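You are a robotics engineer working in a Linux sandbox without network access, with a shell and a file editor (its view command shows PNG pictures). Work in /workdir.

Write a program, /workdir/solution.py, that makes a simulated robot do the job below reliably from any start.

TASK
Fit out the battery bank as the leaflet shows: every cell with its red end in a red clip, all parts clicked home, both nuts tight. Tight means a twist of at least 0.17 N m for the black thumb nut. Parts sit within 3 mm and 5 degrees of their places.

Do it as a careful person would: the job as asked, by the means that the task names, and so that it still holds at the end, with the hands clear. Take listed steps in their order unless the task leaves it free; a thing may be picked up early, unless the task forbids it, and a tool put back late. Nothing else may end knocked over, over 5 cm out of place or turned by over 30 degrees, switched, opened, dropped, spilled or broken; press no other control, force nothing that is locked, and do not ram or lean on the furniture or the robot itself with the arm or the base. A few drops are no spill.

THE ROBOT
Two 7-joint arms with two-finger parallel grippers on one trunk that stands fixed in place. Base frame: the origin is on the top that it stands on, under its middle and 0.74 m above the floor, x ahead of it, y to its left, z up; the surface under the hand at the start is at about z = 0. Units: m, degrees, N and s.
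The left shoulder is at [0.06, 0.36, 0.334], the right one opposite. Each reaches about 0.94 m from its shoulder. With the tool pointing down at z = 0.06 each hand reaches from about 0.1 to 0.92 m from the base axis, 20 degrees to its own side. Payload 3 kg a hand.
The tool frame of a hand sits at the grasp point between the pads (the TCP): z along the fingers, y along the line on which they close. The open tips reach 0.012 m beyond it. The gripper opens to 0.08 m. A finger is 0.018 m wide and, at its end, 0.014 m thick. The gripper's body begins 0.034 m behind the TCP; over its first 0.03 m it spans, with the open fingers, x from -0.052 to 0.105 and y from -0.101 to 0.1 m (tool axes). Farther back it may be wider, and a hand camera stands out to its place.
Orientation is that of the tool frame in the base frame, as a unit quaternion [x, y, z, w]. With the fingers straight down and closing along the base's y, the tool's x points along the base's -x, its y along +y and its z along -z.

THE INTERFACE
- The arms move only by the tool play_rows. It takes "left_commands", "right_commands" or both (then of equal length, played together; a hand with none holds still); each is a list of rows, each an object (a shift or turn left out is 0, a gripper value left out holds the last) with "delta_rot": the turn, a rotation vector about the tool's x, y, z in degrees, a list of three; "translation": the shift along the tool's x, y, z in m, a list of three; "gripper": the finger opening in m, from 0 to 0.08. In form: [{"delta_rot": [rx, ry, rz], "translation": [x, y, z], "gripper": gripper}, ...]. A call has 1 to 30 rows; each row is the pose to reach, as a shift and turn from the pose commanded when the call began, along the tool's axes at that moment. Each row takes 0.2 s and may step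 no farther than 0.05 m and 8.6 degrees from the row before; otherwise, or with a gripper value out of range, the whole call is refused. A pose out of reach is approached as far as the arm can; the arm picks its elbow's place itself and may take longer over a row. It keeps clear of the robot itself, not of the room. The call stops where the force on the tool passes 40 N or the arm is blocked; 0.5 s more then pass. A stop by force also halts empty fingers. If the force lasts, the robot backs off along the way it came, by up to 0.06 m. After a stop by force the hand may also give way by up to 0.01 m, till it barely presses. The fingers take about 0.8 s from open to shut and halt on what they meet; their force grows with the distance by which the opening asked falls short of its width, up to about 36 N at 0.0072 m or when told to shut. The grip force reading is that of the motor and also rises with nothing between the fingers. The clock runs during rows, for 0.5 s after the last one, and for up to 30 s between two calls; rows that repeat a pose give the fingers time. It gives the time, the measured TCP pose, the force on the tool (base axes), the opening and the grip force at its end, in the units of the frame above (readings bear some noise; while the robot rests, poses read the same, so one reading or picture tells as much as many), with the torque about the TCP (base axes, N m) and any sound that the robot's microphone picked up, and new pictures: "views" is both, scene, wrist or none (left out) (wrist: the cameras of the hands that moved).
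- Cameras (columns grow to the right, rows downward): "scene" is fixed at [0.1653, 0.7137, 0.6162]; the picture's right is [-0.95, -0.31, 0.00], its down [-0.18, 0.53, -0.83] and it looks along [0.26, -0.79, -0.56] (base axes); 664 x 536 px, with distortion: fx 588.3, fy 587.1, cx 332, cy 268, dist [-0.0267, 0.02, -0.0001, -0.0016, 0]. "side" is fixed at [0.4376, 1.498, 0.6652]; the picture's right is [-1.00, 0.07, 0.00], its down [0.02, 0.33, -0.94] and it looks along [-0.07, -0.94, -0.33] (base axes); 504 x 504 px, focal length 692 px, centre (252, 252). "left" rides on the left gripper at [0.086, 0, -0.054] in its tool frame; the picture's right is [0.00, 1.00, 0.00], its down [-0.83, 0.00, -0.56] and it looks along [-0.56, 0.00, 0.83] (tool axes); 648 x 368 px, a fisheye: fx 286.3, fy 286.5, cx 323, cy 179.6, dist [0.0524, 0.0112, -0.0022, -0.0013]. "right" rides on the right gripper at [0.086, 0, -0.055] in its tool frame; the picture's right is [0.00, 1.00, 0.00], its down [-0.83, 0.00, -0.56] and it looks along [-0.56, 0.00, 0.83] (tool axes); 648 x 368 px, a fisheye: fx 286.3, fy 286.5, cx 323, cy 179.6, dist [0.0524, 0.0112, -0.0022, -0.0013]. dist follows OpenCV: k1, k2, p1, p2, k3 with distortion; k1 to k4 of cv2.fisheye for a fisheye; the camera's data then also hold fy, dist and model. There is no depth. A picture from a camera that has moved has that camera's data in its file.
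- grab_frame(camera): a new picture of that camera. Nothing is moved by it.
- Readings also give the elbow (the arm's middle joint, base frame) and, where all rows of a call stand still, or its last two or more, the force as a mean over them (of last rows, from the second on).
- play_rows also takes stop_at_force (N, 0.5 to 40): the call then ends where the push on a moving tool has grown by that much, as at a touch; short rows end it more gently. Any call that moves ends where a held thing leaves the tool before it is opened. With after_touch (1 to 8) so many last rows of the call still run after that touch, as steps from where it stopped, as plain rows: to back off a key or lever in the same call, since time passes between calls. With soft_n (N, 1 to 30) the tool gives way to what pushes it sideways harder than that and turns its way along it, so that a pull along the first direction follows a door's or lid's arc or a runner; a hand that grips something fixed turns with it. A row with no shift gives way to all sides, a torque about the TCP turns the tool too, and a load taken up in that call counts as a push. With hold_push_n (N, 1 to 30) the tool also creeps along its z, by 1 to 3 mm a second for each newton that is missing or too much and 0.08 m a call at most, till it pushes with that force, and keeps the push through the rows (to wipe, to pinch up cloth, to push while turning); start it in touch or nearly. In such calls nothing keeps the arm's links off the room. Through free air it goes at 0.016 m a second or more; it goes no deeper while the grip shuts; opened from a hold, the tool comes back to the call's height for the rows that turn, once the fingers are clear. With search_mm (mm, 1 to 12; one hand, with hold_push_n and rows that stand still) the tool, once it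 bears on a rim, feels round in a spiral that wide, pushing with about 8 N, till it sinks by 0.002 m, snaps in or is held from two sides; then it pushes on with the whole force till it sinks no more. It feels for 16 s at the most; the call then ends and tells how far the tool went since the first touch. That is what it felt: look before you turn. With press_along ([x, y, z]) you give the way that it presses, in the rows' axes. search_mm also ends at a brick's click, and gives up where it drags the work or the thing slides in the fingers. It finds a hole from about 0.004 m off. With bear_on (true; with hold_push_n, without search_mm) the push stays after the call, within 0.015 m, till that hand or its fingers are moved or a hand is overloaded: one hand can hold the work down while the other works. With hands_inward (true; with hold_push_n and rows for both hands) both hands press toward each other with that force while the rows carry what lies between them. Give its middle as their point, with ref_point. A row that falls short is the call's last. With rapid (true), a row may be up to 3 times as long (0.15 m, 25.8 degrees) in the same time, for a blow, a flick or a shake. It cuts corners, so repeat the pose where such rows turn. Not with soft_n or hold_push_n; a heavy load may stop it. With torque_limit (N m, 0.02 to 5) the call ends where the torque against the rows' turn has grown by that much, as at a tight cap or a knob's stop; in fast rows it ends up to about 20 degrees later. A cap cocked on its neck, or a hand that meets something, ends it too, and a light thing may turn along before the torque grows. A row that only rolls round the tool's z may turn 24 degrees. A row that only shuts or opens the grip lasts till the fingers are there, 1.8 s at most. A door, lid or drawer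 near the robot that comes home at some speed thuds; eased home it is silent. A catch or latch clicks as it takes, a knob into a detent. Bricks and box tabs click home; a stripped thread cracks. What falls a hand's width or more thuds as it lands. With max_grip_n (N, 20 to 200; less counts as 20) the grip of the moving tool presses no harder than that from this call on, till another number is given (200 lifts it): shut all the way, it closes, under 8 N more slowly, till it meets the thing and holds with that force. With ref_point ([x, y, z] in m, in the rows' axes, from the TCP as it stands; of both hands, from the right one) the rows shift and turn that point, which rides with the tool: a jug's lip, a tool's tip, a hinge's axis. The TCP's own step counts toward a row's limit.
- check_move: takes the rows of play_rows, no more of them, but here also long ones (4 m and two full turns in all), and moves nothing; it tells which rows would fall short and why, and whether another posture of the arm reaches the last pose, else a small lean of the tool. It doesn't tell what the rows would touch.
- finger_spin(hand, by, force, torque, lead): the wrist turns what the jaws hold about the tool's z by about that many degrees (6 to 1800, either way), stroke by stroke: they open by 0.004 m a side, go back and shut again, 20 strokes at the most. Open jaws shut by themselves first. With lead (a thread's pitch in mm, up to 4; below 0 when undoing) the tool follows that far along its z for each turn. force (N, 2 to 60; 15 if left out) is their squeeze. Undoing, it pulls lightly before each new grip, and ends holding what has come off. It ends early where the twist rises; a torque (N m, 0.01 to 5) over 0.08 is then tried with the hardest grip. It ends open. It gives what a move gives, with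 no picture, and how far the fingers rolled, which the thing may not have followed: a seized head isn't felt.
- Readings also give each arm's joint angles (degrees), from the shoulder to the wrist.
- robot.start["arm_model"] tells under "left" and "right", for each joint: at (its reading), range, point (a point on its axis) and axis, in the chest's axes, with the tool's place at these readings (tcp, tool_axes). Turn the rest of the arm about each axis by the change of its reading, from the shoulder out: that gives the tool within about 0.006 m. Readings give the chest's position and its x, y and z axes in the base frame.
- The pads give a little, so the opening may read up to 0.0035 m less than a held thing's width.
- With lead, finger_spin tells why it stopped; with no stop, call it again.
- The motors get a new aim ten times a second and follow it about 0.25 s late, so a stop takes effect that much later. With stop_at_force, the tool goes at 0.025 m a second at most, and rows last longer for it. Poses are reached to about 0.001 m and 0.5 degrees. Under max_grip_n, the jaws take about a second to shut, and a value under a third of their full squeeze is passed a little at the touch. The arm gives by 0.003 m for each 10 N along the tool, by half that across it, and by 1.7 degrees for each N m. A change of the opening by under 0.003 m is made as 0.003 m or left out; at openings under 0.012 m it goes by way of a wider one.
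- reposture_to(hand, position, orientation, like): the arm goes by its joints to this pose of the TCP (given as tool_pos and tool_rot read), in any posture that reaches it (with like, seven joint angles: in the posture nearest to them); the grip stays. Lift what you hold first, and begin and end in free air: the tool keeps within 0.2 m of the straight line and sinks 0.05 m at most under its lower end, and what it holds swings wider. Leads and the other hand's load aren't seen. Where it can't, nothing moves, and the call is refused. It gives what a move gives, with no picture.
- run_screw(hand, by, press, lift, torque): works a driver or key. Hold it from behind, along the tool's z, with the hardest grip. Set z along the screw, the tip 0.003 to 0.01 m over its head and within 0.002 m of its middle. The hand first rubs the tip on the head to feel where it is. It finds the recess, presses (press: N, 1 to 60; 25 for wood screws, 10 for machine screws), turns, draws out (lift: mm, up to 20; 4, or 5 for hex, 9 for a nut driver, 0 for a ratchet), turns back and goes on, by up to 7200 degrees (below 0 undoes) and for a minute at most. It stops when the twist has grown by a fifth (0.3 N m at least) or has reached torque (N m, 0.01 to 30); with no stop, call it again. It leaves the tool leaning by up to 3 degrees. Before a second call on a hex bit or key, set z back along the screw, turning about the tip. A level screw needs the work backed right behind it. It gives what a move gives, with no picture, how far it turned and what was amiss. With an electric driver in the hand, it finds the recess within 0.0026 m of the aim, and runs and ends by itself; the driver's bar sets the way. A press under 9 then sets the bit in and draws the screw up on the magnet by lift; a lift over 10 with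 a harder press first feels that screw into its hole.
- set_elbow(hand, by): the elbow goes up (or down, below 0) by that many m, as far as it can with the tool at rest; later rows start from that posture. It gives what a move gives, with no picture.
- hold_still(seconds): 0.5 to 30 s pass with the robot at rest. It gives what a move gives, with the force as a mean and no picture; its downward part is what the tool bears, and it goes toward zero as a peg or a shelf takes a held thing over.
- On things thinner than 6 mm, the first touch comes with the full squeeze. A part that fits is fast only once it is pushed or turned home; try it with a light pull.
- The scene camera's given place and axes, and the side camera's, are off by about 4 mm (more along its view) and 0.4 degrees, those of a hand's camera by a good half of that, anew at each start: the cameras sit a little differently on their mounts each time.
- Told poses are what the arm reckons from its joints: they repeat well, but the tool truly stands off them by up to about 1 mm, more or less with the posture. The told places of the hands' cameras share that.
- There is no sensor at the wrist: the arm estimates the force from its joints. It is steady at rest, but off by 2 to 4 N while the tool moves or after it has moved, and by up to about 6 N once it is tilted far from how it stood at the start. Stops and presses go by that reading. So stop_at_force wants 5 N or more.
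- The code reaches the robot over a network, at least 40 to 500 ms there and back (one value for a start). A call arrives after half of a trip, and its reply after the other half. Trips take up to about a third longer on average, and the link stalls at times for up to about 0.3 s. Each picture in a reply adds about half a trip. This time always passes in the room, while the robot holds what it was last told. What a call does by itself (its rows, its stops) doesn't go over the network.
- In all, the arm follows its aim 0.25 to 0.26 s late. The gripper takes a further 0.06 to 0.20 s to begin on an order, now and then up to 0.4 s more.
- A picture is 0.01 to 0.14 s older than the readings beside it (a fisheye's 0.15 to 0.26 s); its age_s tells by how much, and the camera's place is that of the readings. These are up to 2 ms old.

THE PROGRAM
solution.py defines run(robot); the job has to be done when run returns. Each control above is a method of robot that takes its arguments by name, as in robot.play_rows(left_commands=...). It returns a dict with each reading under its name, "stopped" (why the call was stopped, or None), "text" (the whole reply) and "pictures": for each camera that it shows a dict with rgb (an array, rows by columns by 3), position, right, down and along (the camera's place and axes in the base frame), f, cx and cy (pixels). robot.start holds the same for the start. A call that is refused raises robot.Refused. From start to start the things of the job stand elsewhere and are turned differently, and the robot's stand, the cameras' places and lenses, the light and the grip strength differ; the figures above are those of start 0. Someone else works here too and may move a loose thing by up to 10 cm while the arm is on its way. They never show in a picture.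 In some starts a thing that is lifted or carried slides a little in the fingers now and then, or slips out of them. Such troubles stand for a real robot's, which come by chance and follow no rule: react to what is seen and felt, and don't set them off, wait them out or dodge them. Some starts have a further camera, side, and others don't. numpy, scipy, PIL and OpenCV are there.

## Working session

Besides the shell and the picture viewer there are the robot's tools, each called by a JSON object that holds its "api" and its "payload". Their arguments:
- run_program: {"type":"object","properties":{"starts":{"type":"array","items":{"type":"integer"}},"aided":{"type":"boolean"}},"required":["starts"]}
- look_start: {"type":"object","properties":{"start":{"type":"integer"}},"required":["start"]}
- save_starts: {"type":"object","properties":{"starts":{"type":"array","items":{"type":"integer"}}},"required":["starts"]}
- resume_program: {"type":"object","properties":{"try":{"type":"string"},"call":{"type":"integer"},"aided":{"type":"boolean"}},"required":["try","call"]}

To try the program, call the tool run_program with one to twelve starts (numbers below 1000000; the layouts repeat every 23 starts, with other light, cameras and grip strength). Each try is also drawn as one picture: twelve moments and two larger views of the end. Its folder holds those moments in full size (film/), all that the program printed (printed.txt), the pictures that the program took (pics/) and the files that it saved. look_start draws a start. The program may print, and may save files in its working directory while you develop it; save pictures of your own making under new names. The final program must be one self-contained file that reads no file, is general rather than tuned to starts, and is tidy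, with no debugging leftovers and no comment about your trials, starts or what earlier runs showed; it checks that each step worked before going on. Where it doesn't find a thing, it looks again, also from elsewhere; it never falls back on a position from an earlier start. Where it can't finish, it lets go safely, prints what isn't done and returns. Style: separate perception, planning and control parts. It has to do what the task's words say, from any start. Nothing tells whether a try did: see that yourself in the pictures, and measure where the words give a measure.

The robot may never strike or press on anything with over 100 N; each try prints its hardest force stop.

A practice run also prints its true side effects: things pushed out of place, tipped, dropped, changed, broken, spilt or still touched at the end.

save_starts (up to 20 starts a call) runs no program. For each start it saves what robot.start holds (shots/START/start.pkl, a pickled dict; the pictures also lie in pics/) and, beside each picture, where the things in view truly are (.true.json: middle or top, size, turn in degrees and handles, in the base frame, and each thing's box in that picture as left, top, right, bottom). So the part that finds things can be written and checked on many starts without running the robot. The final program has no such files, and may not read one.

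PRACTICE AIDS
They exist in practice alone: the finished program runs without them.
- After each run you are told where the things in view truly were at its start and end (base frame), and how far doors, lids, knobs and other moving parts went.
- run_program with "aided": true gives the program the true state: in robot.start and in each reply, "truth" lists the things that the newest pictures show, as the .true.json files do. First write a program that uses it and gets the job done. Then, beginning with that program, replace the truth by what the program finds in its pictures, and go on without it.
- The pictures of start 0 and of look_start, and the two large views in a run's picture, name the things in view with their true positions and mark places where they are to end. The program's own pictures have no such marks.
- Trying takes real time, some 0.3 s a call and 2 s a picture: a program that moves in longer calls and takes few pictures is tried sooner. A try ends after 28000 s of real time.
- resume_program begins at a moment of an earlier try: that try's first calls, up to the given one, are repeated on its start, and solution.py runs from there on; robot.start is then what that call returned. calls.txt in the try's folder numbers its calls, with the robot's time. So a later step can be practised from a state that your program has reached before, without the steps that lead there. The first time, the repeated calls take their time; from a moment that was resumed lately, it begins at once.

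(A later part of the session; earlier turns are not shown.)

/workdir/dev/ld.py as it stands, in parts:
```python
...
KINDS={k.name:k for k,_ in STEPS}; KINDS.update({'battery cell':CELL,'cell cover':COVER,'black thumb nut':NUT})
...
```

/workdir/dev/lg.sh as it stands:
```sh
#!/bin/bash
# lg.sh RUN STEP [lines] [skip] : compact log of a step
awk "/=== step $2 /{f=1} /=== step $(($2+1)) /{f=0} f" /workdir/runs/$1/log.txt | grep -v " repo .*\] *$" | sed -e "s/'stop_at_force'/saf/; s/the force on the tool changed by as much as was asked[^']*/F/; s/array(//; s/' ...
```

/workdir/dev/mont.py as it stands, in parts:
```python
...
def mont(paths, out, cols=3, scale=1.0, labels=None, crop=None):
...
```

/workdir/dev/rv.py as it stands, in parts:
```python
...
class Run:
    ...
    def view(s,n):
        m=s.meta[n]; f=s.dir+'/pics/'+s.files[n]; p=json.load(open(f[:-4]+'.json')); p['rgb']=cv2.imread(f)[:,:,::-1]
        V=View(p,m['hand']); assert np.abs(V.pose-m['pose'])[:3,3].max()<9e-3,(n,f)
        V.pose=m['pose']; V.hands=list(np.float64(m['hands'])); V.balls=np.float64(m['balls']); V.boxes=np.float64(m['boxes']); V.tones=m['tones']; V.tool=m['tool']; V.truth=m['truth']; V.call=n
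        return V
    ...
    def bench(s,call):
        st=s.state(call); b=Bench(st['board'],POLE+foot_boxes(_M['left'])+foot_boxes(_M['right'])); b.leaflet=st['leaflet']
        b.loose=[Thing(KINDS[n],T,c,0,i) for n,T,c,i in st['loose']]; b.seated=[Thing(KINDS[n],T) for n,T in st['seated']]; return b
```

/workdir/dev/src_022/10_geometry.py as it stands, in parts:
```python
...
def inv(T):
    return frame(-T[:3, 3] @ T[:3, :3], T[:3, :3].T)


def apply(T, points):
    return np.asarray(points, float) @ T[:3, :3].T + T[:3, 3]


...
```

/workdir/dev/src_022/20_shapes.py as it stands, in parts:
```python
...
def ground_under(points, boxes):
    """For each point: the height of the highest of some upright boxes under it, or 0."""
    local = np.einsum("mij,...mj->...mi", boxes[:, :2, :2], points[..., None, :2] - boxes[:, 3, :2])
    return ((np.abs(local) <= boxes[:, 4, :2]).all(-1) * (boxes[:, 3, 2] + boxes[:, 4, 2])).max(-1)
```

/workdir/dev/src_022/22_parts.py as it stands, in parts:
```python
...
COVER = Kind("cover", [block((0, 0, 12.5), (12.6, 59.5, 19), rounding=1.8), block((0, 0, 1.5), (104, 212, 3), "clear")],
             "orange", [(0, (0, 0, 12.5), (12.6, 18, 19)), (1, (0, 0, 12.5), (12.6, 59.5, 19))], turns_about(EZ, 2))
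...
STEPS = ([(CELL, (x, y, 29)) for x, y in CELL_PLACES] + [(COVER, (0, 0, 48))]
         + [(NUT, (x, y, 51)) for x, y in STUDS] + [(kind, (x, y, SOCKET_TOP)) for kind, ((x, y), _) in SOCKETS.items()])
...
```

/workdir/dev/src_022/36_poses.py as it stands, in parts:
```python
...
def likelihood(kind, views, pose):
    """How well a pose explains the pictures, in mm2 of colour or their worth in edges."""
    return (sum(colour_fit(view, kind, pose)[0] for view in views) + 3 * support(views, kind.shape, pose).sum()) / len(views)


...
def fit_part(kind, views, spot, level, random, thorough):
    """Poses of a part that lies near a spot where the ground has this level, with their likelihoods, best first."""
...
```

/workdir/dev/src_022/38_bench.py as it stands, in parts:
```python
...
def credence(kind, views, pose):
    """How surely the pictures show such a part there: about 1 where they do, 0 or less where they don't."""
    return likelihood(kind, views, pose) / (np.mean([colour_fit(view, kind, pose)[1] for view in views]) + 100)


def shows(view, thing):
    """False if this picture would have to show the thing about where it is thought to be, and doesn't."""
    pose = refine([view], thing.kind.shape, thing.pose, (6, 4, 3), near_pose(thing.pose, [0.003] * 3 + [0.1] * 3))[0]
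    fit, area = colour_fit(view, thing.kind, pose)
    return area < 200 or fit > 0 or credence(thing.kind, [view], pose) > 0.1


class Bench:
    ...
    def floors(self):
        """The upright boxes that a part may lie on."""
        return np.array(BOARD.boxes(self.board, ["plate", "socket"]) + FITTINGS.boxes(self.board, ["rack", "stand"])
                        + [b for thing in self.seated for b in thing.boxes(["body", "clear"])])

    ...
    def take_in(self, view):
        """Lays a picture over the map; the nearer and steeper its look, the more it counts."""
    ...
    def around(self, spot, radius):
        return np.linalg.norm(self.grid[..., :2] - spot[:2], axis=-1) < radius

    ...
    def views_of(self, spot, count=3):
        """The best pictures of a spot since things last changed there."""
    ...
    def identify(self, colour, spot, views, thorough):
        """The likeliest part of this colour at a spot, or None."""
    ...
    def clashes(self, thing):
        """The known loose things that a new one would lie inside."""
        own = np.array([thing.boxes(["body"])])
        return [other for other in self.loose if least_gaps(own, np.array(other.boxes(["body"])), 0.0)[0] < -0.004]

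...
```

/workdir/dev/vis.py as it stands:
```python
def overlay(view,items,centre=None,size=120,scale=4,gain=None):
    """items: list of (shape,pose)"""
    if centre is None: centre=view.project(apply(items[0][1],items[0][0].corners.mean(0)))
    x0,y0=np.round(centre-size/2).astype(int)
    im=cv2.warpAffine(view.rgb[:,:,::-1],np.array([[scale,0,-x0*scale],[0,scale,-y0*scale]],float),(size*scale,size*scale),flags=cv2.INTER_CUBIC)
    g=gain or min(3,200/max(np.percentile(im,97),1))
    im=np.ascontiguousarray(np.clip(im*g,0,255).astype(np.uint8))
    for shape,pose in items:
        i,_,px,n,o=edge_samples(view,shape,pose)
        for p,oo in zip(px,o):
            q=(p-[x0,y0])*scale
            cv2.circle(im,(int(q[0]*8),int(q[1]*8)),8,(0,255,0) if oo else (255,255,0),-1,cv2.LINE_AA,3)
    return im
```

```bash
cd /workdir; cat src/38_bench.py
```

```text
# ======================================================================================
# Perception: what is where on the bench
# ======================================================================================

class Thing:
    """One part, loose or in its place.

    Its lead is how much likelier its pose is than any quite different one; flat tells that it lies on level ground.
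    """

    def __init__(self, kind, pose, credence=1.0, lead=0.0, inspected=False):
        self.kind, self.pose, self.credence, self.lead, self.inspected = kind, pose, credence, lead, inspected
        self.flat = False

    @property
    def spot(self):
        return apply(self.pose, self.kind.middle)

    def boxes(self, tags=None):
        return self.kind.shape.boxes(self.pose, tags)


def credence(kind, views, pose):
    """How surely the pictures show such a part there: about 1 where they do, 0 or less where they don't."""
    return likelihood(kind, views, pose) / (np.mean([colour_fit(view, kind, pose)[1] for view in views]) + 100)


def shows(view, thing):
    """False if this picture would have to show the thing about where it is thought to be, and doesn't."""
    pose = refine([view], thing.kind.shape, thing.pose, (6, 4, 3), near_pose(thing.pose, [0.003] * 3 + [0.1] * 3))[0]
    fit, area = colour_fit(view, thing.kind, pose)
    return area < 200 or fit > 0 or credence(thing.kind, [view], pose) > 0.1


class Bench:
    """The board, the leaflet and the parts, with a map of the colours that the pictures showed round the board."""

    GRID = 0.003
    HEIGHT = 0.011
    KEPT_VIEWS = 16

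    def __init__(self, board, robot_feet):
        self.board, self.leaflet, self.feet = board, None, list(robot_feet)
        self.loose, self.seated, self.views, self.changes = [], [], [], []
        self.random = np.random.default_rng(2)
        xs, ys = (np.arange(low, high, self.GRID / MM) * MM for low, high in WORK_AREA)
        self.grid = apply(board, np.stack(np.broadcast_arrays(xs[:, None], ys[None, :], 0), -1))
        self.level_map()
        self.map = {kind.colour: np.zeros(self.grid.shape[:2], np.float32) for kind, _ in STEPS}
        self.known = {colour: np.zeros_like(plan) for colour, plan in self.map.items()}
        self.interest = np.ones(self.grid.shape[:2])

    def floors(self):
        """The upright boxes that a part may lie on."""
        return np.array(BOARD.boxes(self.board, ["plate", "socket"]) + FITTINGS.boxes(self.board, ["rack", "stand"])
                        + [b for thing in self.seated for b in thing.boxes(["body", "clear"])])

    def level_map(self):
        self.grid[..., 2] = ground_under(self.grid, self.floors()) + self.HEIGHT

    def add_seated(self, thing):
        self.seated.append(thing)
        self.level_map()
        for colour in thing.kind.colours & set(self.map):
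            self.map[colour][self.around(thing.spot, 0.07)] = 0

    def scenery(self):
        """The boxes of all that is known and not loose, and their tones."""
        groups = [(BOARD.boxes(self.board, ["plate", "socket", "post"]), GREY), (FITTINGS.boxes(self.board), WOODEN),
                  (BOARD.boxes(self.board, ["clip"]), GREY | TONES["red"]), (self.feet, GREY),
                  (surroundings(self.board, self.leaflet)[:-1 if self.leaflet is None else None], MOTLEY)]
        groups += [(thing.boxes(["body"]), GREY | sum(TONES[colour] for colour in thing.kind.colours)) for thing in self.seated]
        return [b for boxes, _ in groups for b in boxes], [tone for boxes, tone in groups for _ in boxes]

    def obstacles(self, *without):
        """The boxes that hands have to keep clear of."""
        return (BOARD.boxes(self.board) + FITTINGS.boxes(self.board) + surroundings(self.board, self.leaflet)
                + [b for thing in self.loose + self.seated if thing not in without for b in thing.boxes()])

    def furnish(self, view):
        """Tells a view which known things are before it."""
        boxes, tones = self.scenery()
        view.boxes, view.tones = np.array(boxes + view.hands), np.array(tones + [GREY] * len(view.hands))
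        view.cache.pop(("backdrop",), None)

    def spot_leaflet(self, views):
        self.leaflet = None
        for view in views:
            self.furnish(view)
        self.leaflet = find_leaflet(views, self.board, self.random)

    def take_in(self, view):
        """Lays a picture over the map; the nearer and steeper its look, the more it counts."""
        self.furnish(view)
        sight = view.eye - self.grid
        distance = np.linalg.norm(sight, axis=-1).astype(np.float32)
        pixels = view.project(self.grid).astype(np.float32)
        worth = np.minimum((0.25 / distance) ** 2 * (sight[..., 2] / distance) ** 2, 1) * view.inside(pixels)
        depth, tone = (cv2.remap(image, pixels, None, cv2.INTER_NEAREST) for image in view.backdrop())
        for colour, plan in self.map.items():
            weight = worth * (depth > distance - 0.012) * (tone & TONES[colour] == 0)
            shown = np.maximum(cv2.remap(evidence(view, colour), pixels, None, cv2.INTER_LINEAR), 0 if colour in HUES else -0.5)
            plan += (shown - plan) * weight / (weight + self.known[colour] + 1e-6)
            self.known[colour] = np.minimum(self.known[colour] + weight, 1.2)
        view.number = self.views[-1].number + 1 if self.views else 0
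        self.views = self.views[1 - self.KEPT_VIEWS:] + [view]
        for older in self.views[:-4]:
            older.cache = {key: kept for key, kept in older.cache.items() if key[0] == "backdrop"}

    def around(self, spot, radius):
        return np.linalg.norm(self.grid[..., :2] - spot[:2], axis=-1) < radius

    def forget(self, spot, radius):
        """Things may have changed round a spot: the pictures so far no longer tell of it."""
        self.changes.append((self.views[-1].number, spot, radius))
        for colour in self.map:
            self.known[colour][self.around(spot, radius)] = 0
        self.interest[self.around(spot, radius)] = 1

    def views_of(self, spot, count=3):
        """The best pictures of a spot since things last changed there."""
        since = max((number for number, centre, radius in self.changes if np.linalg.norm((centre - spot)[:2]) < radius), default=-1)
        ring = spot + np.array([(0, 0, 0), (1, 1, 0), (1, -1, 0), (-1, 1, 0), (-1, -1, 0)]) * 0.012 + EZ * 0.008
        rated = [(view.sees(ring).mean() ** 2 * unit(view.eye - spot)[2] / np.linalg.norm(view.eye - spot), view)
                 for view in self.views if view.number > since]
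        rated.sort(key=lambda pair: -pair[0])
        return [view for worth, view in rated[:count] if worth > 0.25 * rated[0][0]]

    def identify(self, colour, spot, views, thorough):
        """The likeliest part of this colour at a spot, or None."""
        placed_kinds = [thing.kind for thing in self.seated]
        kinds = {kind for kind, _ in STEPS
                 if kind.colour == colour and placed_kinds.count(kind) < sum(k is kind for k, _ in STEPS)}
        level = ground_under(spot, self.floors())
        fits = [(*fit, kind) for kind in sorted(kinds, key=lambda kind: kind.name) if views
                for fit in fit_part(kind, views, spot, level, self.random, thorough)]
        if not fits:
            return None
        best, pose, kind = max(fits, key=lambda fit: fit[0])
        rivals = [value for value, other, k in fits if k is not kind or turned_apart(kind, pose, other) > 20]
        thing = Thing(kind, pose, credence(kind, views, pose), best - max(rivals + [0]), thorough)
        if thing.credence <= 0.2:
            return None
        if thorough:
            self.bring_to_rest(thing, views)
        return thing

    def bring_to_rest(self, thing, views):
        """Lays a thing flat on the ground, unless the pictures show it propped up by something next to it."""
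        thing.pose, free = polished(thing.kind, views, thing.pose, on_bench(thing.kind, thing.pose, 0.0002))
        pose, flat = lying_flat(thing.kind, views, thing.pose, self.floors()) or (None, -np.inf)
        if pose is not None:
            own, floor = np.array([thing.kind.shape.boxes(pose)]), thing.kind.shape.lowest(pose)
            others = self.obstacles(*[other for other in self.loose if np.linalg.norm(other.spot - thing.spot) < 0.012])
            props = np.array([b for b in others if b[3, 2] + np.abs(b[:3, 2]) @ b[4] > floor + 0.002])
            if free - flat < (0.07 if least_gaps(own, props)[0] < 0.003 else 0.3) * abs(free):
                thing.pose, thing.flat = pose, True

    def review(self, thing, views):
        """Puts right what is known of a thing's neighbours, from close pictures of it."""
        own = np.array([thing.boxes()])
        for other in [other for other in self.loose if other is not thing]:
            seen = [view for view in views if view.sees(other.spot[None] + EZ * 0.008)[0]]
            if seen and least_gaps(own, np.array(other.boxes()), 0.05)[0] < 0.035:
                if other.inspected and shows(seen[-1], other):
                    continue
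                self.loose.remove(other)
                other = self.identify(other.kind.colour, other.spot, seen, True)
                if other and not self.clashes(other):
                    self.loose.append(other)
        self.take_stock(region=self.around(thing.spot, thing.kind.radius + 0.06))

    def clashes(self, thing):
        """The known loose things that a new one would lie inside."""
        own = np.array([thing.boxes(["body"])])
        return [other for other in self.loose if least_gaps(own, np.array(other.boxes(["body"])), 0.0)[0] < -0.004]

    def take_stock(self, colours=None, region=True):
        """Adds the parts that the map shows and no known thing accounts for."""
        for colour in colours or self.map:
            plan = np.maximum(self.map[colour], 0) * np.minimum(self.known[colour] / 0.05, 1) * region
            for thing in self.loose:
                if colour in thing.kind.colours:
                    plan[self.footprint(thing)] = 0
            for _ in range(10):
                blurred = cv2.GaussianBlur(plan.astype(np.float32), (0, 0), 0.005 / self.GRID)
                if blurred.max() < 0.22:
                    break
                spot = self.grid[np.unravel_index(blurred.argmax(), blurred.shape)]
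                thing = self.identify(colour, spot, self.views_of(spot), False)
                plan[self.around(spot, 0.016)] = 0
                if thing and not self.clashes(thing):
                    self.loose.append(thing)
                    plan[self.footprint(thing)] = 0

    def footprint(self, thing):
        near = self.around(thing.spot, 0.06)
        near[near] = point_gaps(self.grid[near], np.array(thing.boxes(["body"]))).min(1) < 0.009
        return near

    def least_known(self, colour):
        """The middle of the patch that most wants another look, and how much it does (0 to 1)."""
        boxes, tones = self.scenery()
        coarse = self.grid[::3, ::3]
        open_ground = point_gaps(coarse, np.array(boxes)[np.array(tones) & TONES[colour] > 0]).min(-1) > 0.012
        want = np.maximum(1 - self.known[colour] / 0.5, 0)[::3, ::3] * self.interest[::3, ::3] * open_ground
        want = cv2.GaussianBlur(want, (0, 0), 0.05 / (3 * self.GRID), borderType=cv2.BORDER_CONSTANT) * open_ground
        spot = coarse[np.unravel_index(want.argmax(), want.shape)]
        self.interest[self.around(spot, 0.09)] *= 0.4
        return spot, want.max()
```

```bash
cd /workdir/dev; export OMP_NUM_THREADS=1; cat > /tmp/t.py <<'E'
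import sys; sys.path.insert(0,'/workdir/dev')
from rv import *
np.set_printoptions(precision=2,suppress=True,linewidth=200)
R=Run('023_start26')
for r in R.rec:
    if r[0]=='state' and r[2]<300:
        B=r[3]['board']; print(r[1],r[2],[(n,tuple((apply(inv(B),apply(T,KINDS[n].middle))*1000).round().astype(int).tolist())) for n,T,c,i in r[3]['loose'] if KINDS[n].colour in('orange',) or abs(apply(inv(B),T[:3,3])[0]-0.17)<0.06 and abs(apply(inv(B),T[:3,3])[1])<0.13])
for r in R.rec:
    if r[0]=='identify' and r[1]=='orange' and r[3][-1]<270: print(r[1],(apply(inv(B),r[2])*1000).round(),r[3],r[4] and (r[4][0],apply(inv(B),r[4][1][:3,3])*1000))
b=R.bench(171); calls=[c for c in sorted(R.meta) if 171<c<215]
for c in calls: b.take_in(R.view(c))
spot=apply(B,(0.172,-0.013,0.011)); vs=b.views_of(spot); print([v.call for v in vs], b.map['orange'][b.around(spot,0.01)].mean(), b.known['orange'][b.around(spot,0.01)].mean())
t=b.identify('orange',spot,vs,False); print(t and (t.kind.name,t.credence,apply(inv(B),t.spot)*1000,[x.kind.name for x in b.clashes(t)]))
E
python /tmp/t.py
```

```text
0 37 [('cell', (156, 114, 11)), ('orange fuse', (252, -314, 6)), ('cover', (172, -13, 14))]
1 80 [('cell', (156, 114, 11)), ('orange fuse', (252, -314, 6)), ('cover', (172, -13, 14))]
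2 100 [('orange fuse', (252, -314, 6)), ('orange fuse', (166, -3, 24))]
3 117 [('orange fuse', (252, -314, 6)), ('orange fuse', (166, -3, 24))]
4 135 [('orange fuse', (252, -314, 6)), ('orange fuse', (166, -3, 24))]
5 153 [('orange fuse', (252, -314, 6)), ('orange fuse', (166, -3, 24))]
6 171 [('orange fuse', (252, -314, 6)), ('orange fuse', (166, -3, 24))]
7 279 [('orange fuse', (166, -3, 24)), ('orange fuse', (252, -314, 4))]
orange [172. -13.  14.] [82] ('orange fuse', array([166.38,  -6.63,  13.91]))
orange [ 252. -314.    6.] [176] ('orange fuse', array([ 250.19, -325.55,    4.49]))
orange [ 251. -315.    4.] [176, 178, 182] ('orange fuse', array([ 251.  , -325.36,    4.5 ]))
orange [ 226. -311.   21.] [259] ('orange fuse', array([ 250.43, -325.36,    4.49]))
orange [ 251. -314.    4.] [259, 262, 265] ('orange fuse', array([ 251.06, -325.14,    4.49]))
[189, 182, 195] 0.87438434 0.3372921372962014
('cover', np.float64(1.1742173135047171), array([170.27, -11.07,  14.3 ]), ['orange fuse'])
```

```bash
cd /workdir; dev/lg.sh 023_start37 2 42 | cut -c1-150; dev/lg.sh 023_start35 6 200 | grep -v "^ #" | cut -c1-150 | head -30; dev/lg.sh 023_start35 1 24 | cut -c1-150
```

```text
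=== step 2 cell call 100 t 225
inspect cell [-44.4 199.4 16.1] -> cell [-43.6 192.7 17.6] cr 1.08 lead 1172 flat 1 err [0. -0.8 -1.4] tilt 143/4 1.4s view 102
plan cell 0 None 0.0s
plan cell 68 [(r, 21, 25, 7), (r, 21, 24, 0)] 0.2s
drag (left, np.float64(0.0), np.float64(0.0), [45., 47., 26., 99., -29., 41., -144.]), array([4.1, 11.3, 0. ])) 3.2s
 #104 240 play l {grip: 0.0} p [22.8 809.7 491.8] f [0.2 0.5 -0.5] w 0.0 
last look cell view 107 [0. 0.9 0.3] q 0.67 err [0. 0.1 -1.1] tilt 143/4
 #108 250 play l {saf: 7, n: 6, d: [-0.6, -0.7, 44.3])} p [-44.6 194.3 47.7] f [-0.5 0.4 0.1] w 0.0 
 #109 252 play l {saf: 6, n: 7, d: [0.2, -0.3, 11.4])} p [-44.1 194. 41.3] f [0. -0.1 0.7] w 0.0 {stopped: F}
 #110 255 play l {saf: 25, n: 10, d: [-5.9, -10.4, 2. ])} p [-40.5 204.5 41.1] f [-0.5 -2. 3.2] w 0.0 
 #111 257 play l {n: 5, d: [0.4, 0. , -50.2])} p [-40.3 205.9 89.5] f [0.6 1.1 -0.6] w 0.0 
inspect cell [-39.8 203.1 17.6] -> cell [-42.2 205. 17.6] cr 1.05 lead 1109 flat 1 err [-0.6 0.5 -0.4] tilt 97/9 0.9s view 113
plan cell 0 None 0.0s
drag None 0.0s
TROUBLE no way was found to bring the cell to its place
inspect cell [73.9 193.5 17.6] -> cell [71.2 192.6 17.6] cr 1.10 lead 1157 flat 1 err [-1.2 -0.9 -0.4] tilt 83/9 0.9s view 115
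plan cell 66 [(r, 21, 37, 7), (r, 21, 24, 0)] 0.1s
 #118 271 play r {grip: 37.2} p [23.6 88. 492.1] f [-0.6 -1.4 -1.1] w 37.1 
last look cell view 120 [0.6 0.6 -0. ] q 0.72 err [-0.6 -0.3 -0.4] tilt 82/9
 #121 278 play r {saf: 8, n: 6, d: [-0.3, -0.9, 50.1])} p [71.2 192.2 26.1] f [-0.8 -2. -0.2] w 37.1 
 #122 280 play r {grip: 0.0} p [71.2 192.2 25.8] f [-1. -1.8 -0.1] w 20.2 
 #123 282 play r {n: 7, d: [-0.1, -0.2, -50. ])} p [65.4 192.1 75.3] f [1.6 0.1 -0.2] w 19.8 
plan cell 1 [(r, 21, None, False), (r, 21, 24, 0)] 0.0s
held cell view 126 [-1.2 2.7 -1.8 -0. 0.5 0.4] q 0.63 err [1.6 1. 0.4] tilt 90/2 0.5s
plan cell 1 [(r, 21, None, False), (l, 70, None, False)] 2.8s
held cell view 129 [0.9 -0.6 0.1 0. -1.4 -0.3] q 0.57 err [0.2 -1.3 -2.8] tilt 10/82 0.4s
 #130 300 play l {grip: 80.0} p [22.7 809.5 491.6] f [0.5 1.8 -1.3] w 79.6 
last look cell view 132 [0.2 -0.5 1.3] q 0.15 err [0.5 -0.8 -1.5] tilt 10/82
 #133 306 play l {saf: 8, n: 6, d: [-1.2, -0.1, 49.6])} p [36. 259. 197.6] f [0.2 1.7 -0.9] w 79.6 
 #134 308 play l {grip: 0.0} p [36.1 259.3 198.1] f [2.8 1.1 -0.3] w 68.8 
 #135 309 play r {grip: 32.2} p [38.4 247.1 194.6] f [-2.1 0.1 -0.9] w 32.0 
 #136 311 play r {n: 6, d: [-0.1, 0.2, -50. ])} p [38.2 196.7 203.1] f [-0.5 1.7 0. ] w 32.0 
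plan cell 1 [(l, 70, None, False), (r, 21, None, False)] 1.0s
held cell view 139 [-1.5 -0.8 -1.4 0. -0.3 0.5] q 0.83 err [0.1 -1.2 0.7] tilt 25/66 0.5s
last look cell view 141 [0.9 0.8 -2.7] q 0.73 err [0.9 -0.4 -2. ] tilt 25/66
 #142 325 play r {saf: 8, n: 6, d: [0.5, 3.1, 50.3])} p [36.5 245.8 188.2] f [-1.8 1.9 -1.7] w 32.0 
 #143 326 play r {grip: 0.0} p [36.9 245.6 189.1] f [-2.1 2. 1.5] w 19.8 
 #144 328 play l {grip: 80.0} p [35.4 260.8 194.5] f [0.6 1.4 -1.8] w 79.6 
 #145 330 play l {n: 6, d: [0., 0., -50.])} p [36. 302. 222.8] f [0.7 1. -1.8] w 79.6 
plan cell 1 [(r, 21, None, False), (r, 21, 24, 0)] 0.0s
held cell view 149 [-0.9 2.3 0.3 -0. 1.2 0.5] q 0.55 err [1.7 1.5 0.9] tilt 120/29 0.6s
 #150 344 play r {saf: 8, n: 3, d: [1.2, -2.1, 24.8])} p [34.8 -40.7 53. ] f [0.1 -0.9 -0.3] w 19.8 
=== step 6 cover call 179 t 317
inspect orange fuse [-251.4 -420.5 5.1] -> orange fuse [-248.2 -421. 4.5] cr 1.17 lead 438 flat 1 err [-0.5 -0.9 -0.5] tilt 90/90 10.1s view 194
=== step 1 cell call 54 t 98
inspect cell [-4. 192.2 17.4] -> cell [-3.7 193.6 17.6] cr 1.04 lead 1025 flat 1 err [-1.6 0.4 -0.5] tilt 83/4 2.4s view 56
plan cell 0 None 0.0s
plan cell 100 [(l, 70, 80, 23), (r, 21, None, False)] 2.1s
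drag (right, np.float64(0.0), np.float64(0.0), [43., 35., 17., 119., -21., 28., -8.]), array([-4.1, -11.3, 0. ])) 3.7s
 #57 109 play r {grip: 0.0} p [10.6 198.9 112.9] f [-0.3 -1.2 2.3] w 0.0 
last look cell view 59 [-0.1 1. 0.1] q 0.76 err [-1.7 1.3 -0.4] tilt 82/4
 #60 113 play r {saf: 7, n: 6, d: [-1.4, 0.5, 44.3])} p [-4.8 194.4 45.2] f [-0.7 -0.4 1.4] w 0.0 
 #61 114 play r {saf: 6, n: 7, d: [0.4, -0.4, 11.6])} p [-4.3 194.6 41. ] f [-0.2 -0.7 1.3] w 0.0 {stopped: F}
 #62 117 play r {saf: 25, n: 10, d: [11.7, 2.8, 2. ])} p [-8.4 183.9 40.8] f [-0.3 1.6 4.9] w 0.0 
 #63 119 play r {n: 6, d: [-0.7, -0.1, -52. ])} p [-8.9 183.6 91.2] f [0.6 -0.8 0.5] w 0.0 
inspect cell [-7.6 182.8 17.6] -> cell [-6.3 181.6 17.6] cr 1.27 lead 1236 flat 1 err [-2.2 -0.6 -0.5] tilt 37/9 1.7s view 65
plan cell 100 [(r, 70, 80, 22), (l, 21, None, False)] 3.5s
 #66 127 play r {grip: 80.0} p [-8.7 215.5 115.1] f [0.5 0.2 0.2] w 79.9 
last look cell view 69 [-0. 0. 0.1] q 0.94 err [-2.2 -0.6 -0.4] tilt 37/9
 #70 134 play r {saf: 8, n: 6, d: [-18. , -1.2, 44. ])} p [-12.8 182. 35. ] f [0.4 -2.1 1.6] w 79.9 
 #71 136 play r {n: 4, d: [17.6, 0.9, -43.8])} p [-13.1 180.7 81.4] f [-0.6 0.2 0.1] w 79.9 
TROUBLE the right hand got no hold of the cell
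inspect cell [-6.3 181.6 17.6] -> cell [-7.1 181.9 17.6] cr 1.07 lead 1104 flat 1 err [-2.9 -0.3 -0.5] tilt 37/9 2.0s view 74
plan cell 108 [(l, 70, 80, 22), (r, 21, None, False)] 2.7s
last look cell view 79 [2. 0.6 -0.1] q 0.90 err [-1. 0.3 -0.5] tilt 38/9
 #80 155 play l {saf: 8, n: 6, d: [-17.2, -0.9, 46.9])} p [-10.1 182.9 31.3] f [1.1 -1.9 3.8] w 79.9 
 #81 156 play l {grip: 0.0} p [-9.5 187.1 31.2] f [-0.7 9.8 4. ] w 68.3 
 #82 158 play l {n: 7, d: [19.3, -4.1, -46. ])} p [-9.7 187.7 81.1] f [0.7 -1.8 -1. ] w 68.3 
```

```bash
cd /workdir/dev; export OMP_NUM_THREADS=1; cat > y8.py <<'E'
from rv import *
# phantom / lost things over time, against the truth at the start
for run in sys.argv[1:]:
    R=Run(run); last=None
    for r in R.rec:
        if r[0]=='state':
            B=r[3]['board']; now=collections.Counter(n for n,T,c,i in r[3]['loose']); now.update(n for n,T in r[3]['seated'])
            want=collections.Counter(k.name for k,_ in STEPS)
            s='extra %s missing %s'%([(n,*(apply(inv(B),T[:3,3])*1000).round().astype(int).tolist(),round(float(c),1),int(i)) for n,T,c,i in r[3]['loose'] if (now-want)[n]],dict(want-now))
            if s!=last and r[1]!='trouble': print(run[-2:],r[1],s[:260]); last=s
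E
python y8.py 023_start35 023_start32 023_start37;  ./lg.sh 023_start35 6 400 | grep -v "^ #" | cut -c1-150 | head; awk '/=== step 6 /{f=1} /=== step 7 /{f=0} f' ../runs/023_start35/log.txt | cut -c1-60 | sed -n '1~8p' | head -20
```

```text
35 0 extra [] missing {}
35 1 extra [('orange fuse', -241, -424, 5, 1.1, 0), ('orange fuse', 167, -63, 14, 0.8, 1)] missing {'cover': 1}
35 7 extra [] missing {}
32 0 extra [('volt meter', 93, -186, 9, 1.3, 0), ('volt meter', -223, 87, 9, 0.3, 0)] missing {}
32 7 extra [('volt meter', -223, 87, 9, 0.3, 0), ('volt meter', 92, -185, 10, 1.2, 1)] missing {}
32 9 extra [('volt meter', -223, 87, 9, 0.3, 0), ('volt meter', 92, -185, 10, 1.2, 1), ('volt meter', 46, 52, 25, 0.3, 0)] missing {'nut': 1}
32 12 extra [('volt meter', -223, 87, 9, 0.3, 0), ('volt meter', 46, 52, 25, 0.3, 0)] missing {'nut': 1}
32 14 extra [('volt meter', -223, 87, 9, 0.3, 0), ('volt meter', 46, 52, 25, 0.3, 0)] missing {'nut': 1, 'yellow fuse': 1}
32 15 extra [('volt meter', -223, 87, 9, 0.3, 0), ('volt meter', 46, 52, 25, 0.3, 0)] missing {'nut': 1, 'yellow fuse': 1, 'green fuse': 1}
32 16 extra [('volt meter', -223, 87, 9, 0.3, 0), ('volt meter', 46, 52, 25, 0.3, 0)] missing {'nut': 1, 'yellow fuse': 1, 'green fuse': 1, 'orange fuse': 1}
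32 end extra [('volt meter', -223, 87, 9, 0.3, 0), ('volt meter', 46, 52, 25, 0.3, 0)] missing {'nut': 1, 'yellow fuse': 1, 'green fuse': 1, 'orange fuse': 1, 'isolator link': 1}
37 0 extra [] missing {}
37 8 extra [] missing {'nut': 1}
37 9 extra [] missing {'nut': 2}
=== step 6 cover call 179 t 317
inspect orange fuse [-251.4 -420.5 5.1] -> orange fuse [-248.2 -421. 4.5] cr 1.17 lead 438 flat 1 err [-0.5 -0.9 -0.5] tilt 90/90 10.1s view 194
inspect cover [137.8 -64.2 18.9] -> cover [163.2 -73.9 12.6] cr 1.22 lead 893 flat 1 err [-1.7 -1.1 0. ] tilt 0/0 3.5s view 472
plan cover 126 [(r, 60, 76, 0), (r, 60, 70, 0)] 0.1s
last look cover view 475 [0.7 1.5 0.6] q 0.93 err [-1. 0.3 0.6] tilt 0/0
plan cover 1 [(r, 60, None, False), (r, 60, 70, 0)] 0.0s
held cover view 481 [-1.9 0.8 1.1 -0.1 -1.9 0. ] q 0.74 err [1.5 1.3 -0.1] tilt 2/0 0.4s
confirm cover view 486 True [0.3 0.2 1.4 -0.3 -2.5 -0.2] q 0.84 err [0.1 -0.2 -0. ] tilt 0/0
=== step 6 cover call 179 t 317
  #189 345 repo r  p [-638.1 -509.4  567.6] f [-0.1  0.   1.
  #197 369 repo l  p [-127.5  174.2  678. ] f [2.  0.4 3.6] 
  #209 395 repo l  p [-25.2 238.2 709.9] f [ 4.1 -2.2  2.3] 
  #218 411 repo l  p [-697.8  241.7  843.3] f [ 2.4 -1.   1.
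  #227 REFUSED reposture_to left it found no way there; noth
  #235 REFUSED reposture_to left it found no way there; noth
  #243 REFUSED reposture_to left it found no way there; noth
  #251 REFUSED reposture_to left it found no way there; noth
  #259 435 play l {'n': 1, 'd': array([ 0.3, -1.4,  0.6])} p
  #267 REFUSED reposture_to left it found no way there; noth
  #275 440 play l {'n': 1, 'd': array([ 0.5,  0.3, -0. ])} p
  #283 REFUSED reposture_to left it found no way there; noth
  #291 444 play l {'n': 3, 'd': array([-21.6, -42.2,  -1.1])
  #299 REFUSED reposture_to left it found no way there; noth
  #307 REFUSED reposture_to left it found no way there; noth
  #316 REFUSED reposture_to left it found no way there; noth
  #324 REFUSED reposture_to left it found no way there; noth
  #332 REFUSED reposture_to left it found no way there; noth
  #340 REFUSED reposture_to left it found no way there; noth
```

```bash
cd /workdir/dev; export OMP_NUM_THREADS=1; grep -n "^  #\(18[0-9]\|19[0-9]\|2[0-2][0-9]\|23[0-4]\) " ../runs/023_start35/log.txt | sed -e "s/it found no way there; nothing moved//; s/array(//; s/'//g; s/  */ /g; s/\[ /[/g; s/f \[[^]]*\]//; s/^[0-9]*://; s/w [0-9.]*//" | cut -c1-100 | head -48; cat ../src/49_viewpoints.py
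```

```text
 #180 321 repo r p [31.6 -290.9 186.7]   [-58 -27 79 151 -4 66 -82] 
 #181 325 repo r p [-226.1 -449.1 137.3]   [-107 -85 106 164 45 97 22] 
 #183 332 repo r p [12.1 -494.2 441.8]   [-93 -72 58 138 9 82 20] 
 #184 335 repo r p [-209. -494.7 870.7]   [-81 -64 11 111 -24 69 15] 
 #185 337 repo r p [-375.6 -555.5 580.5]   [-110 -82 -5 156 9 56 -32] 
 #186 339 repo r p [-589.1 -451.7 528.4]   [-150 -70 -5 162 -10 37 -30] 
 #187 341 repo r p [-395.4 -370.8 219.8]   [-150 -18 -13 163 3 97 -36] 
 #189 345 repo r p [-638.1 -509.4 567.6]   [-146 -49 -9 143 23 45 -34] 
 #190 351 repo r p [-317.5 -236.9 998.3]   [54 -61 -1 127 159 101 -11] {stopped: the arm was blocked
 #191 354 repo r p [82.4 35.2 565.2]   [50 -16 -27 127 87 89 -50] 
 #192 357 repo r p [121.8 -388.4 139.4]   [46 27 -55 127 13 74 -87] 
 #193 358 repo r p [-145.5 -423.9 116.5]   [71 33 -82 162 14 71 -79] 
 #195 363 repo r p [9.2 -281.2 124. ]   [75 22 -63 143 11 75 -70] 
 #196 366 repo r p [24.6 -312. 490.6]   [1 -45 0 135 0 90 -45] 
 #197 369 repo l p [-127.5 174.2 678. ]   [47 -60 4 126 5 77 -94] 
 #198 372 repo l p [-405.3 280.5 845.2]   [-22 -70 -17 111 101 142 -207] 
 #200 376 repo l p [10.2 210.3 542.5]   [-17 -46 18 131 51 99 -152] 
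 #201 378 repo l p [20.2 216.9 217.4]   [-11 -22 52 152 -1 57 -96] 
 #203 382 repo l p [-44.3 28.8 723.7]   [8 8 61 50 -11 129 -116] 
 #205 385 repo l p [269.9 -108.5 560.3]   [18 36 54 53 -50 82 -131] 
 #206 387 repo l p [277.9 -293.4 290.3]   [26 64 48 58 -90 32 -145] 
 #208 393 repo l p [265.2 -4. 613.6]   [13 7 33 84 -42 62 -72] 
 #209 395 repo l p [-25.2 238.2 709.9]   [4 -50 16 110 6 90 1] 
 #210 397 repo l p [-316.6 32.7 798.2]   [36 -56 33 106 1 66 11] 
 #211 399 repo l p [-384.9 89.2 847.1]   [58 -55 29 104 -14 66 17] {stopped: "the arm was blocked (a
 #212 401 repo l p [-614.5 247.4 457.6]   [83 -69 55 129 19 90 -5] 
 #213 403 repo l p [-399.7 264.4 203.1]   [68 -44 67 160 25 92 -51] 
 #215 406 repo l p [-700. 212.8 466.6]   [78 -50 49 126 54 87 -40] 
 #216 409 repo l p [-754.1 461.5 864.1]   [90 -54 32 92 81 81 -29] 
 #217 REFUSED reposture_to left [70. -37. 26. 96. 53. 79. -31.]
 #218 411 repo l p [-697.8 241.7 843.3]   [80 -46 29 94 66 80 -30] 
 #219 REFUSED reposture_to left [70. -37. 26. 96. 53. 79. -31.]
 #220 412 repo l p [-642.4 144.9 821.3]   [75 -42 28 95 60 80 -31] 
 #221 REFUSED reposture_to left [70. -37. 26. 96. 53. 79. -31.]
 #222 414 play l {n: 8, d: [20.3, 111.8, -8.1])} p [-620.2 116.2 813.3]   
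 #223 418 repo l p [-218.5 -103. 629. ]   [51 -19 21 101 24 78 -33] 
 #224 420 repo l p [269.4 278.4 245.5]   [13 17 10 110 -34 72 -37] 
 #226 425 repo l p [-79.5 -90.9 806.6]   [12 -29 44 93 -11 50 -61] 
 #227 REFUSED reposture_to left [7. -76. 80. 75. 16. 29. -86.]
 #228 REFUSED reposture_to left [10. -53. 62. 84. 3. 40. -74.]
 #229 REFUSED reposture_to left [11. -41. 53. 88. -4. 45. -67.]
 #230 426 repo l p [-179.8 -114. 839.7]   [12 -34 48 91 -9 48 -64] 
 #231 REFUSED reposture_to left [11. -41. 53. 88. -4. 45. -67.]
 #232 427 play l {n: 7, d: [-82.3, 2.9, -71.9])} p [-191.9 -116. 841. ]   
 #233 REFUSED reposture_to left [10. -53. 62. 84. 3. 40. -74.]
 #234 REFUSED reposture_to left [11. -44. 55. 87. -3. 43. -69.]


# ======================================================================================
# Planning: where to look from
# ======================================================================================

def in_sight(target, eyes, boxes, balls, width=0.012):
    """Whether a target is in free sight of each eye, past boxes and balls."""
    shares = np.geomspace(0.12, 0.9, 12)[:, None]
    points = target + (eyes[:, None] - target) * shares
    free = (point_gaps(points, boxes).min(2) > width * shares[:, 0]).all(1)
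    if len(balls):
        free &= (np.linalg.norm(points[:, :, None] - balls[:, :3], axis=-1) - balls[:, 3]).min((1, 2)) > width
    return free


def viewpoint(space, mount, load, joints, target, distance, rise, earlier, random):
    """A posture from which a hand camera sees the target, unlike the earlier cameras; with its cost.

    distance (m) and rise (degrees) tell how far off and how high above the target the camera should be.
    """
    count = 500
    bearing = random.uniform(0, 2 * np.pi, count)
    rises = np.radians(np.clip(rise + random.normal(size=count) * 11, 28, 89))
    toward = np.c_[np.cos(bearing) * np.cos(rises), np.sin(bearing) * np.cos(rises), np.sin(rises)]
    stretch = np.exp(np.abs(random.normal(size=count)) * 0.4)
    eyes = target + toward * (distance * stretch)[:, None]
    askew = random.uniform(-1, 1, (count, 2)) * [11, 24]
    across = unit(np.cross(random.normal(size=(count, 3)), toward))
    cameras = np.tile(np.eye(4), (count, 1, 1))
    cameras[:, :3, :3] = (np.stack([across, np.cross(across, toward), -toward], 2)
                          @ Rotation.from_euler("xy", askew - [3, 0], degrees=True).as_matrix())
    cameras[:, :3, 3] = eyes
    tools = cameras @ inv(mount)
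    costs = 5 * np.log(stretch) + ((np.degrees(rises) - rise) / 16) ** 2 + (lean_of(tools) / 60) ** 2
    for camera in earlier:
        apart = np.degrees(np.arccos(np.clip(toward @ unit(camera[:3, 3] - target), -1, 1)))
        rolled = np.degrees(np.arccos(np.clip(cameras[:, :3, 0] @ camera[:3, 0], -1, 1)))
        costs += 5 * np.maximum(1 - apart / (1.5 * (90 - rise) + 5), 0) + np.maximum(1 - rolled / 90, 0)
    usable = (space.hand_room(tools, load) > 0.022) & in_sight(target, eyes, space.boxes, space.balls)
    found = []
    for k in [k for k in np.argsort(costs) if usable[k]]:
        postures = space.model.postures(tools[k], 4, 8)
        postures = postures[postures[:, 3] > 42]
        trouble = 0.45 * effort(joints, postures) + 0.15 * effort(READY, postures)
        found += [(costs[k] + trouble[i], postures[i], k) for i in np.argsort(trouble)[:7:3]]
        if len(found) > 150:
            break
    for cost, posture, k in sorted(found, key=lambda f: f[0]):
        own = np.c_[space.model.forward(posture)[1][0], space.model.RADIUS][ArmModel.LINK < 6]
        if space.link_room(posture, load)[0] > 0.02 and in_sight(target, eyes[k:k + 1], space.boxes, own)[0]:
            return cost, posture
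    return np.inf, None
```

```bash
cd /workdir/dev; export OMP_NUM_THREADS=1; cat > /tmp/t.py <<'E'
import sys; sys.path.insert(0,'/workdir/dev')
from rv import *
np.set_printoptions(precision=2,suppress=True,linewidth=200)
ims=[]
for run in ('023_start35','023_start26'):
    R=Run(run); b=R.bench(40); B=b.board
    r=[r for r in R.rec if r[0]=='identify' and r[1]=='orange'][0]; vs=[R.view(c) for c in r[3]]; old=[t for t in b.loose if t.kind is COVER][0]
    print(r[3],shows(vs[-1],old),credence(COVER,vs,old.pose),likelihood(COVER,vs,old.pose))
    it=[]
    for k in (COVER,KINDS['orange fuse']):
        f=fit_part(k,vs,r[2],0,np.random.default_rng(0),True)[0]; print(k.name,f[0],credence(k,vs,f[1])); it.append((k.shape,f[1]))
    ims.append(overlay(vs[-1],it,centre=np.array([324,184.]),size=640,scale=1))
mont(ims,'../view/a.png',cols=2)
E
python /tmp/t.py
```

```text
[39] True 1.0742628990661576 1028.9105799189254
cover 1026.286243230212 1.0810717843904174
orange fuse 388.7729368980353 0.8794694246498819
[82] True 0.9075743452255896 897.3695752459939
cover 1118.7627840865823 1.1600729508786214
orange fuse 554.2404501527755 0.9238247938645695
```

View /workdir/view/a.png

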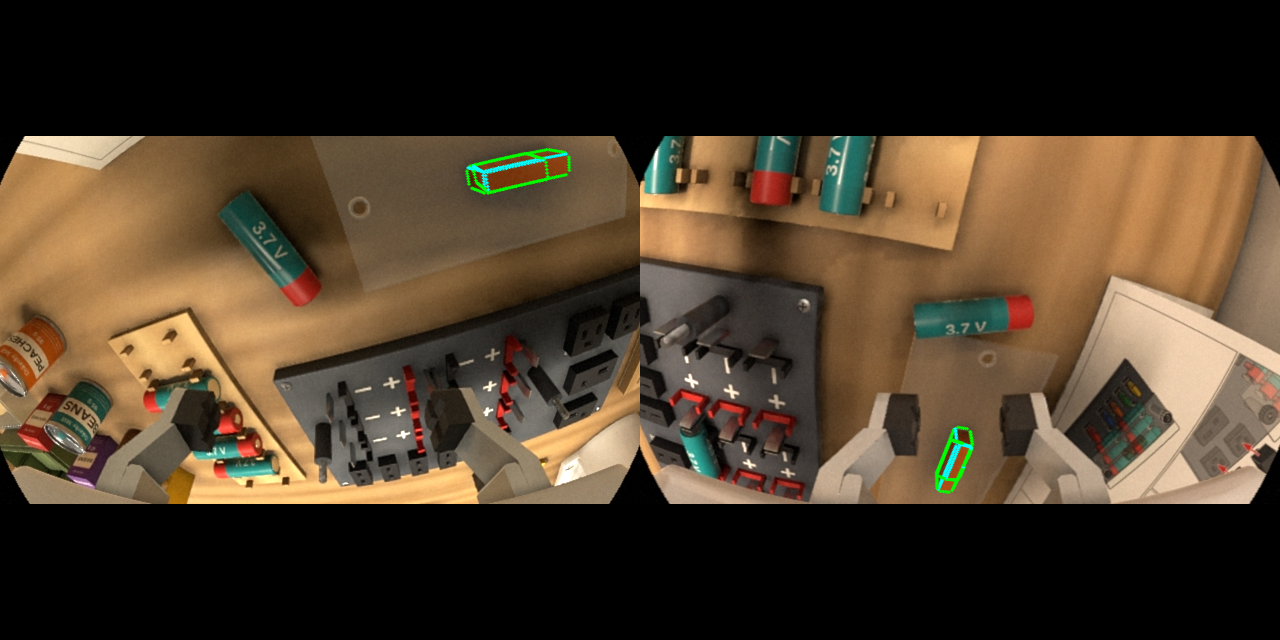

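```bash
cd /workdir/dev; export OMP_NUM_THREADS=1; cat > /tmp/t.py <<'E'
import sys; sys.path.insert(0,'/workdir/dev')
from rv import *
np.set_printoptions(precision=2,suppress=True,linewidth=200)
for run in ('023_start35','023_start26'):
    R=Run(run); b=R.bench(40); B=b.board
    r=[r for r in R.rec if r[0]=='identify' and r[1]=='orange'][0]; vs=[R.view(c) for c in r[3]]
    print(apply(inv(B),r[2])*1000,ground_under(r[2],b.floors()),COVER.colour,r[4][0])
    for s in range(6):
        t=b.identify('orange',r[2],vs,True); print(t.kind.name,round(t.credence,2),round(t.lead),end=' | ')
    print()
E
python /tmp/t.py; sed -n 1,104p ../src/22_parts.py
```

```text
[163.35 -73.01  14.57] 0.0 orange orange fuse
cover 1.07 671 | cover 1.08 630 | cover 1.08 611 | orange fuse 1.01 53 | cover 1.07 622 | cover 1.08 629 | 
[171.79 -13.01  13.75] 0.0 orange orange fuse
orange fuse 0.82 25 | orange fuse 0.8 50 | cover 1.17 570 | orange fuse 0.9 110 | cover 1.17 571 | orange fuse 0.89 90 | 
# ======================================================================================
# The things of the job (mm). A part's frame is upright when the part is in its place; the
# board's frame lies on the bench under the middle of the six cells, with the fuses toward -x.
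# ======================================================================================

class Kind:
    """A kind of part: its shape, its colour and the turns that leave it the same.

    Each pinch is a closing axis with the middle and size of the box whose two faces the pads may touch;
    a makeshift pinch serves only to pick the part up from a tight place.
    The sketch is a few plain solids about the part's middle that stand for it in a first search.
    """

    def __init__(self, name, solids, colour, pinches=None, twins=(np.eye(4),), sketch=None, makeshift=()):
        self.name, self.colour, self.twins, self.makeshift = name, colour, np.array(twins), makeshift
        self.shape = Shape(solids)
        bodies = [s for s in solids if s.tag == "body"]
        self.pinches = pinches or [(axis, s.middle / MM, s.size / MM) for s in bodies for axis in (0, 1)]
        self.middle = (np.min([s.low for s in bodies], 0) + np.max([s.high for s in bodies], 0)) / 2
        self.sketch = sketch or [block((0, 0, 0), bodies[0].size / MM)]
        self.size = np.ptp(np.concatenate([s.corners for s in self.sketch]), axis=0)
        self.radius = np.linalg.norm(self.shape.corners - self.middle, axis=1).max()
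        self.pinned = any(s.tag == "pin" for s in solids)
        self.colours = {colour} | {s.colour for s in solids if s.tag == "body" and s.colour}


def turns_about(axis, count):
    return [turn(axis, 360 * k / count) for k in range(count)]


def pins(*rows):
    return [block((x, y, -5), (a, b, 10), "pin", colour="metal") for x, y, a, b in rows]


def prints(height, *rows, colour="other"):
    return [block((x, y, height), (a, b, 0.1), "print", colour=colour) for x, y, a, b in rows]


def socket(size, *holes):
    return Shape([block((0, 0, -6), (*size, 12), "socket"), *prints(0, *holes)], spacing=1)


def fuse(colour):
    return Kind(colour + " fuse", [block((0, 0, 11), (29, 9, 22), rounding=0.5),
                                   *pins((-8.5, 0, 8.3, 1.5), (8.5, 0, 8.3, 1.5))],
                colour, twins=turns_about(EZ, 2), makeshift=[(2, (0, 0, 6), (14, 1.5, 32))])


def relay(colour):
    return Kind(colour + " relay", [block((0, 0, 13), (28, 28, 26), rounding=0.5),
                                    *pins((4, -8, 6.4, 1.4), (4, 8, 6.4, 1.4), (-8, 0, 1.4, 6.4)),
                                    *prints(26, (-8.5, 0, 5.3, 23))],
                colour)


CELL = Kind("cell", [rod((0, 7.75, 0), 21.2, 54, 1, rounding=0.9), rod((0, -27, 0), 21.2, 15.5, 1, rounding=0.9, colour="red")],
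            "teal", [(0, (0, 0, 0), (21.2, 66, 2)), (1, (0, 0, 0), (13, 69.5, 13))], turns_about(EY, 24),
            [rod((0, 7.75, 0), 21.2, 54, 1, sides=8), rod((0, -27, 0), 21.2, 15.5, 1, sides=8, colour="red")])
COVER = Kind("cover", [block((0, 0, 12.5), (12.6, 59.5, 19), rounding=1.8), block((0, 0, 1.5), (104, 212, 3), "clear")],
             "orange", [(0, (0, 0, 12.5), (12.6, 18, 19)), (1, (0, 0, 12.5), (12.6, 59.5, 19))], turns_about(EZ, 2))
NUT = Kind("nut", [rod((0, 0, 10.2), 23.6, 10.4), rod((0, 0, 2.5), 11, 5, tag="hub"),
                   rod((0, 0, 15.4), 9.9, 0.1, tag="print", colour="other")],
           "black", [(0, (0, 0, 10.2), (23.6, 2, 10.4)), (2, (0, 0, 7.7), (11, 11, 15.4))], turns_about(EZ, 12),
           [rod((0, 0, 0), 23.6, 10.4, sides=8)])
METER = Kind("volt meter", [block((0, 0, 9), (26, 48, 18), rounding=0.8), *pins((4, -11, 4, 12), (-4, 11, 4, 4)),
                            *prints(18, (2.9, 0, 14.2, 40.4), colour="white")], "white")
CHARGER = Kind("charging module", [block((0, 0, 10), (26, 40, 20), rounding=0.8), *pins((4, 9, 4, 12), (-4, -9, 4, 4)),
                                   *prints(20, (3.9, -9.3, 7.8, 14.8), (3.9, 9.3, 7.8, 14.8))], "green")
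LINK = Kind("isolator link", [block((0, 0, 6), (30, 16, 12), rounding=1), block((0, 0, 21), (26, 12, 18), rounding=3),
                              *pins((-8, 0, 4, 4), (8, 0, 4, 4))],
            "red", twins=turns_about(EZ, 2), sketch=[block((0, 0, 0), (28, 14, 29.5))],
            makeshift=[(2, (0, 0, 10), (14, 4, 40))])

SOCKET_TOP = 26.5
FUSE_SOCKET = socket((37.5, 18), (-8.5, 0, 11.5, 5.2), (8.5, 0, 11.5, 5.2))
RELAY_SOCKET = socket((34, 34), (4, -8, 10, 5), (4, 8, 10, 5), (-8, 0, 5, 10))
# Plug-in parts in the leaflet's order, each with its socket's middle and shape.
SOCKETS = {relay("black"): ((32, -137.8), RELAY_SOCKET), relay("purple"): ((32, -186.6), RELAY_SOCKET),
           METER: ((-26, -162), socket((30, 54), (4, -11, 7.5, 16), (-4, 11, 7.7, 7.7))),
           CHARGER: ((-86, -162), socket((30, 46), (4, 9, 7.5, 15.5), (-4, -9, 7.5, 7.5))),
           fuse("yellow"): ((-86, 80), FUSE_SOCKET), fuse("green"): ((-86, 50), FUSE_SOCKET),
           fuse("orange"): ((-86, 20), FUSE_SOCKET), fuse("blue"): ((-86, -10), FUSE_SOCKET),
           LINK: ((-86, -64), socket((37.5, 24), (-8, 0, 7.5, 7.5), (8, 0, 7.5, 7.5)))}
CELL_PLACES = [(x, y) for y in (-40, 40) for x in (-36, 0, 36)]
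STUDS = [(0, -94), (0, 94)]
# All steps in the leaflet's order: kind and place.
STEPS = ([(CELL, (x, y, 29)) for x, y in CELL_PLACES] + [(COVER, (0, 0, 48))]
         + [(NUT, (x, y, 51)) for x, y in STUDS] + [(kind, (x, y, SOCKET_TOP)) for kind, ((x, y), _) in SOCKETS.items()])

BOARD_TOP = 15.0
BOARD = Shape([block((-30, -53.5, BOARD_TOP / 2), (188, 330, BOARD_TOP), "plate")]
              + [block((x, y, SOCKET_TOP - 6), shape.solids[0].size / MM, "socket") for (x, y), shape in SOCKETS.values()]
              + [block((0, y + side * 24.5, 25), (101, 6, 19), "clip") for y in (-40, 40) for side in (-1, 1)]
              + [block((0, y + side * 37.5, 28), (82, 4, 24), "clip") for y in (-40, 40) for side in (-1, 1)]
              + [rod((x, y, 32), 13, 32, tag="post", sides=12) for x, y in STUDS]
              + [rod((x, y, 57), 6, 18, tag="post", sides=12) for x, y in STUDS], spacing=4)
# The white marks between the clips: x, y, and whether the mark is a plus.
MARKS = [(x, y, plus) for x in (-36, 0, 36) for y, plus in ((51, False), (29, True), (-29, False), (-51, True))]

# The fittings beside the board, and the zones round it that the arms stay out of.
FITTINGS = Shape([block((14.5, 192.5, 3.5), (241, 95, 7), "rack"), block((17.5, -318.5, 8.5), (255, 133, 17), "stand")]
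                 + [block((14.5, 193 + side * 24, 13), (225, 6, 12), "pegs") for side in (-1, 1)], spacing=4)
WORK_AREA = ((-370, 390), (-582, 345))
TALLEST_PART = 36
```

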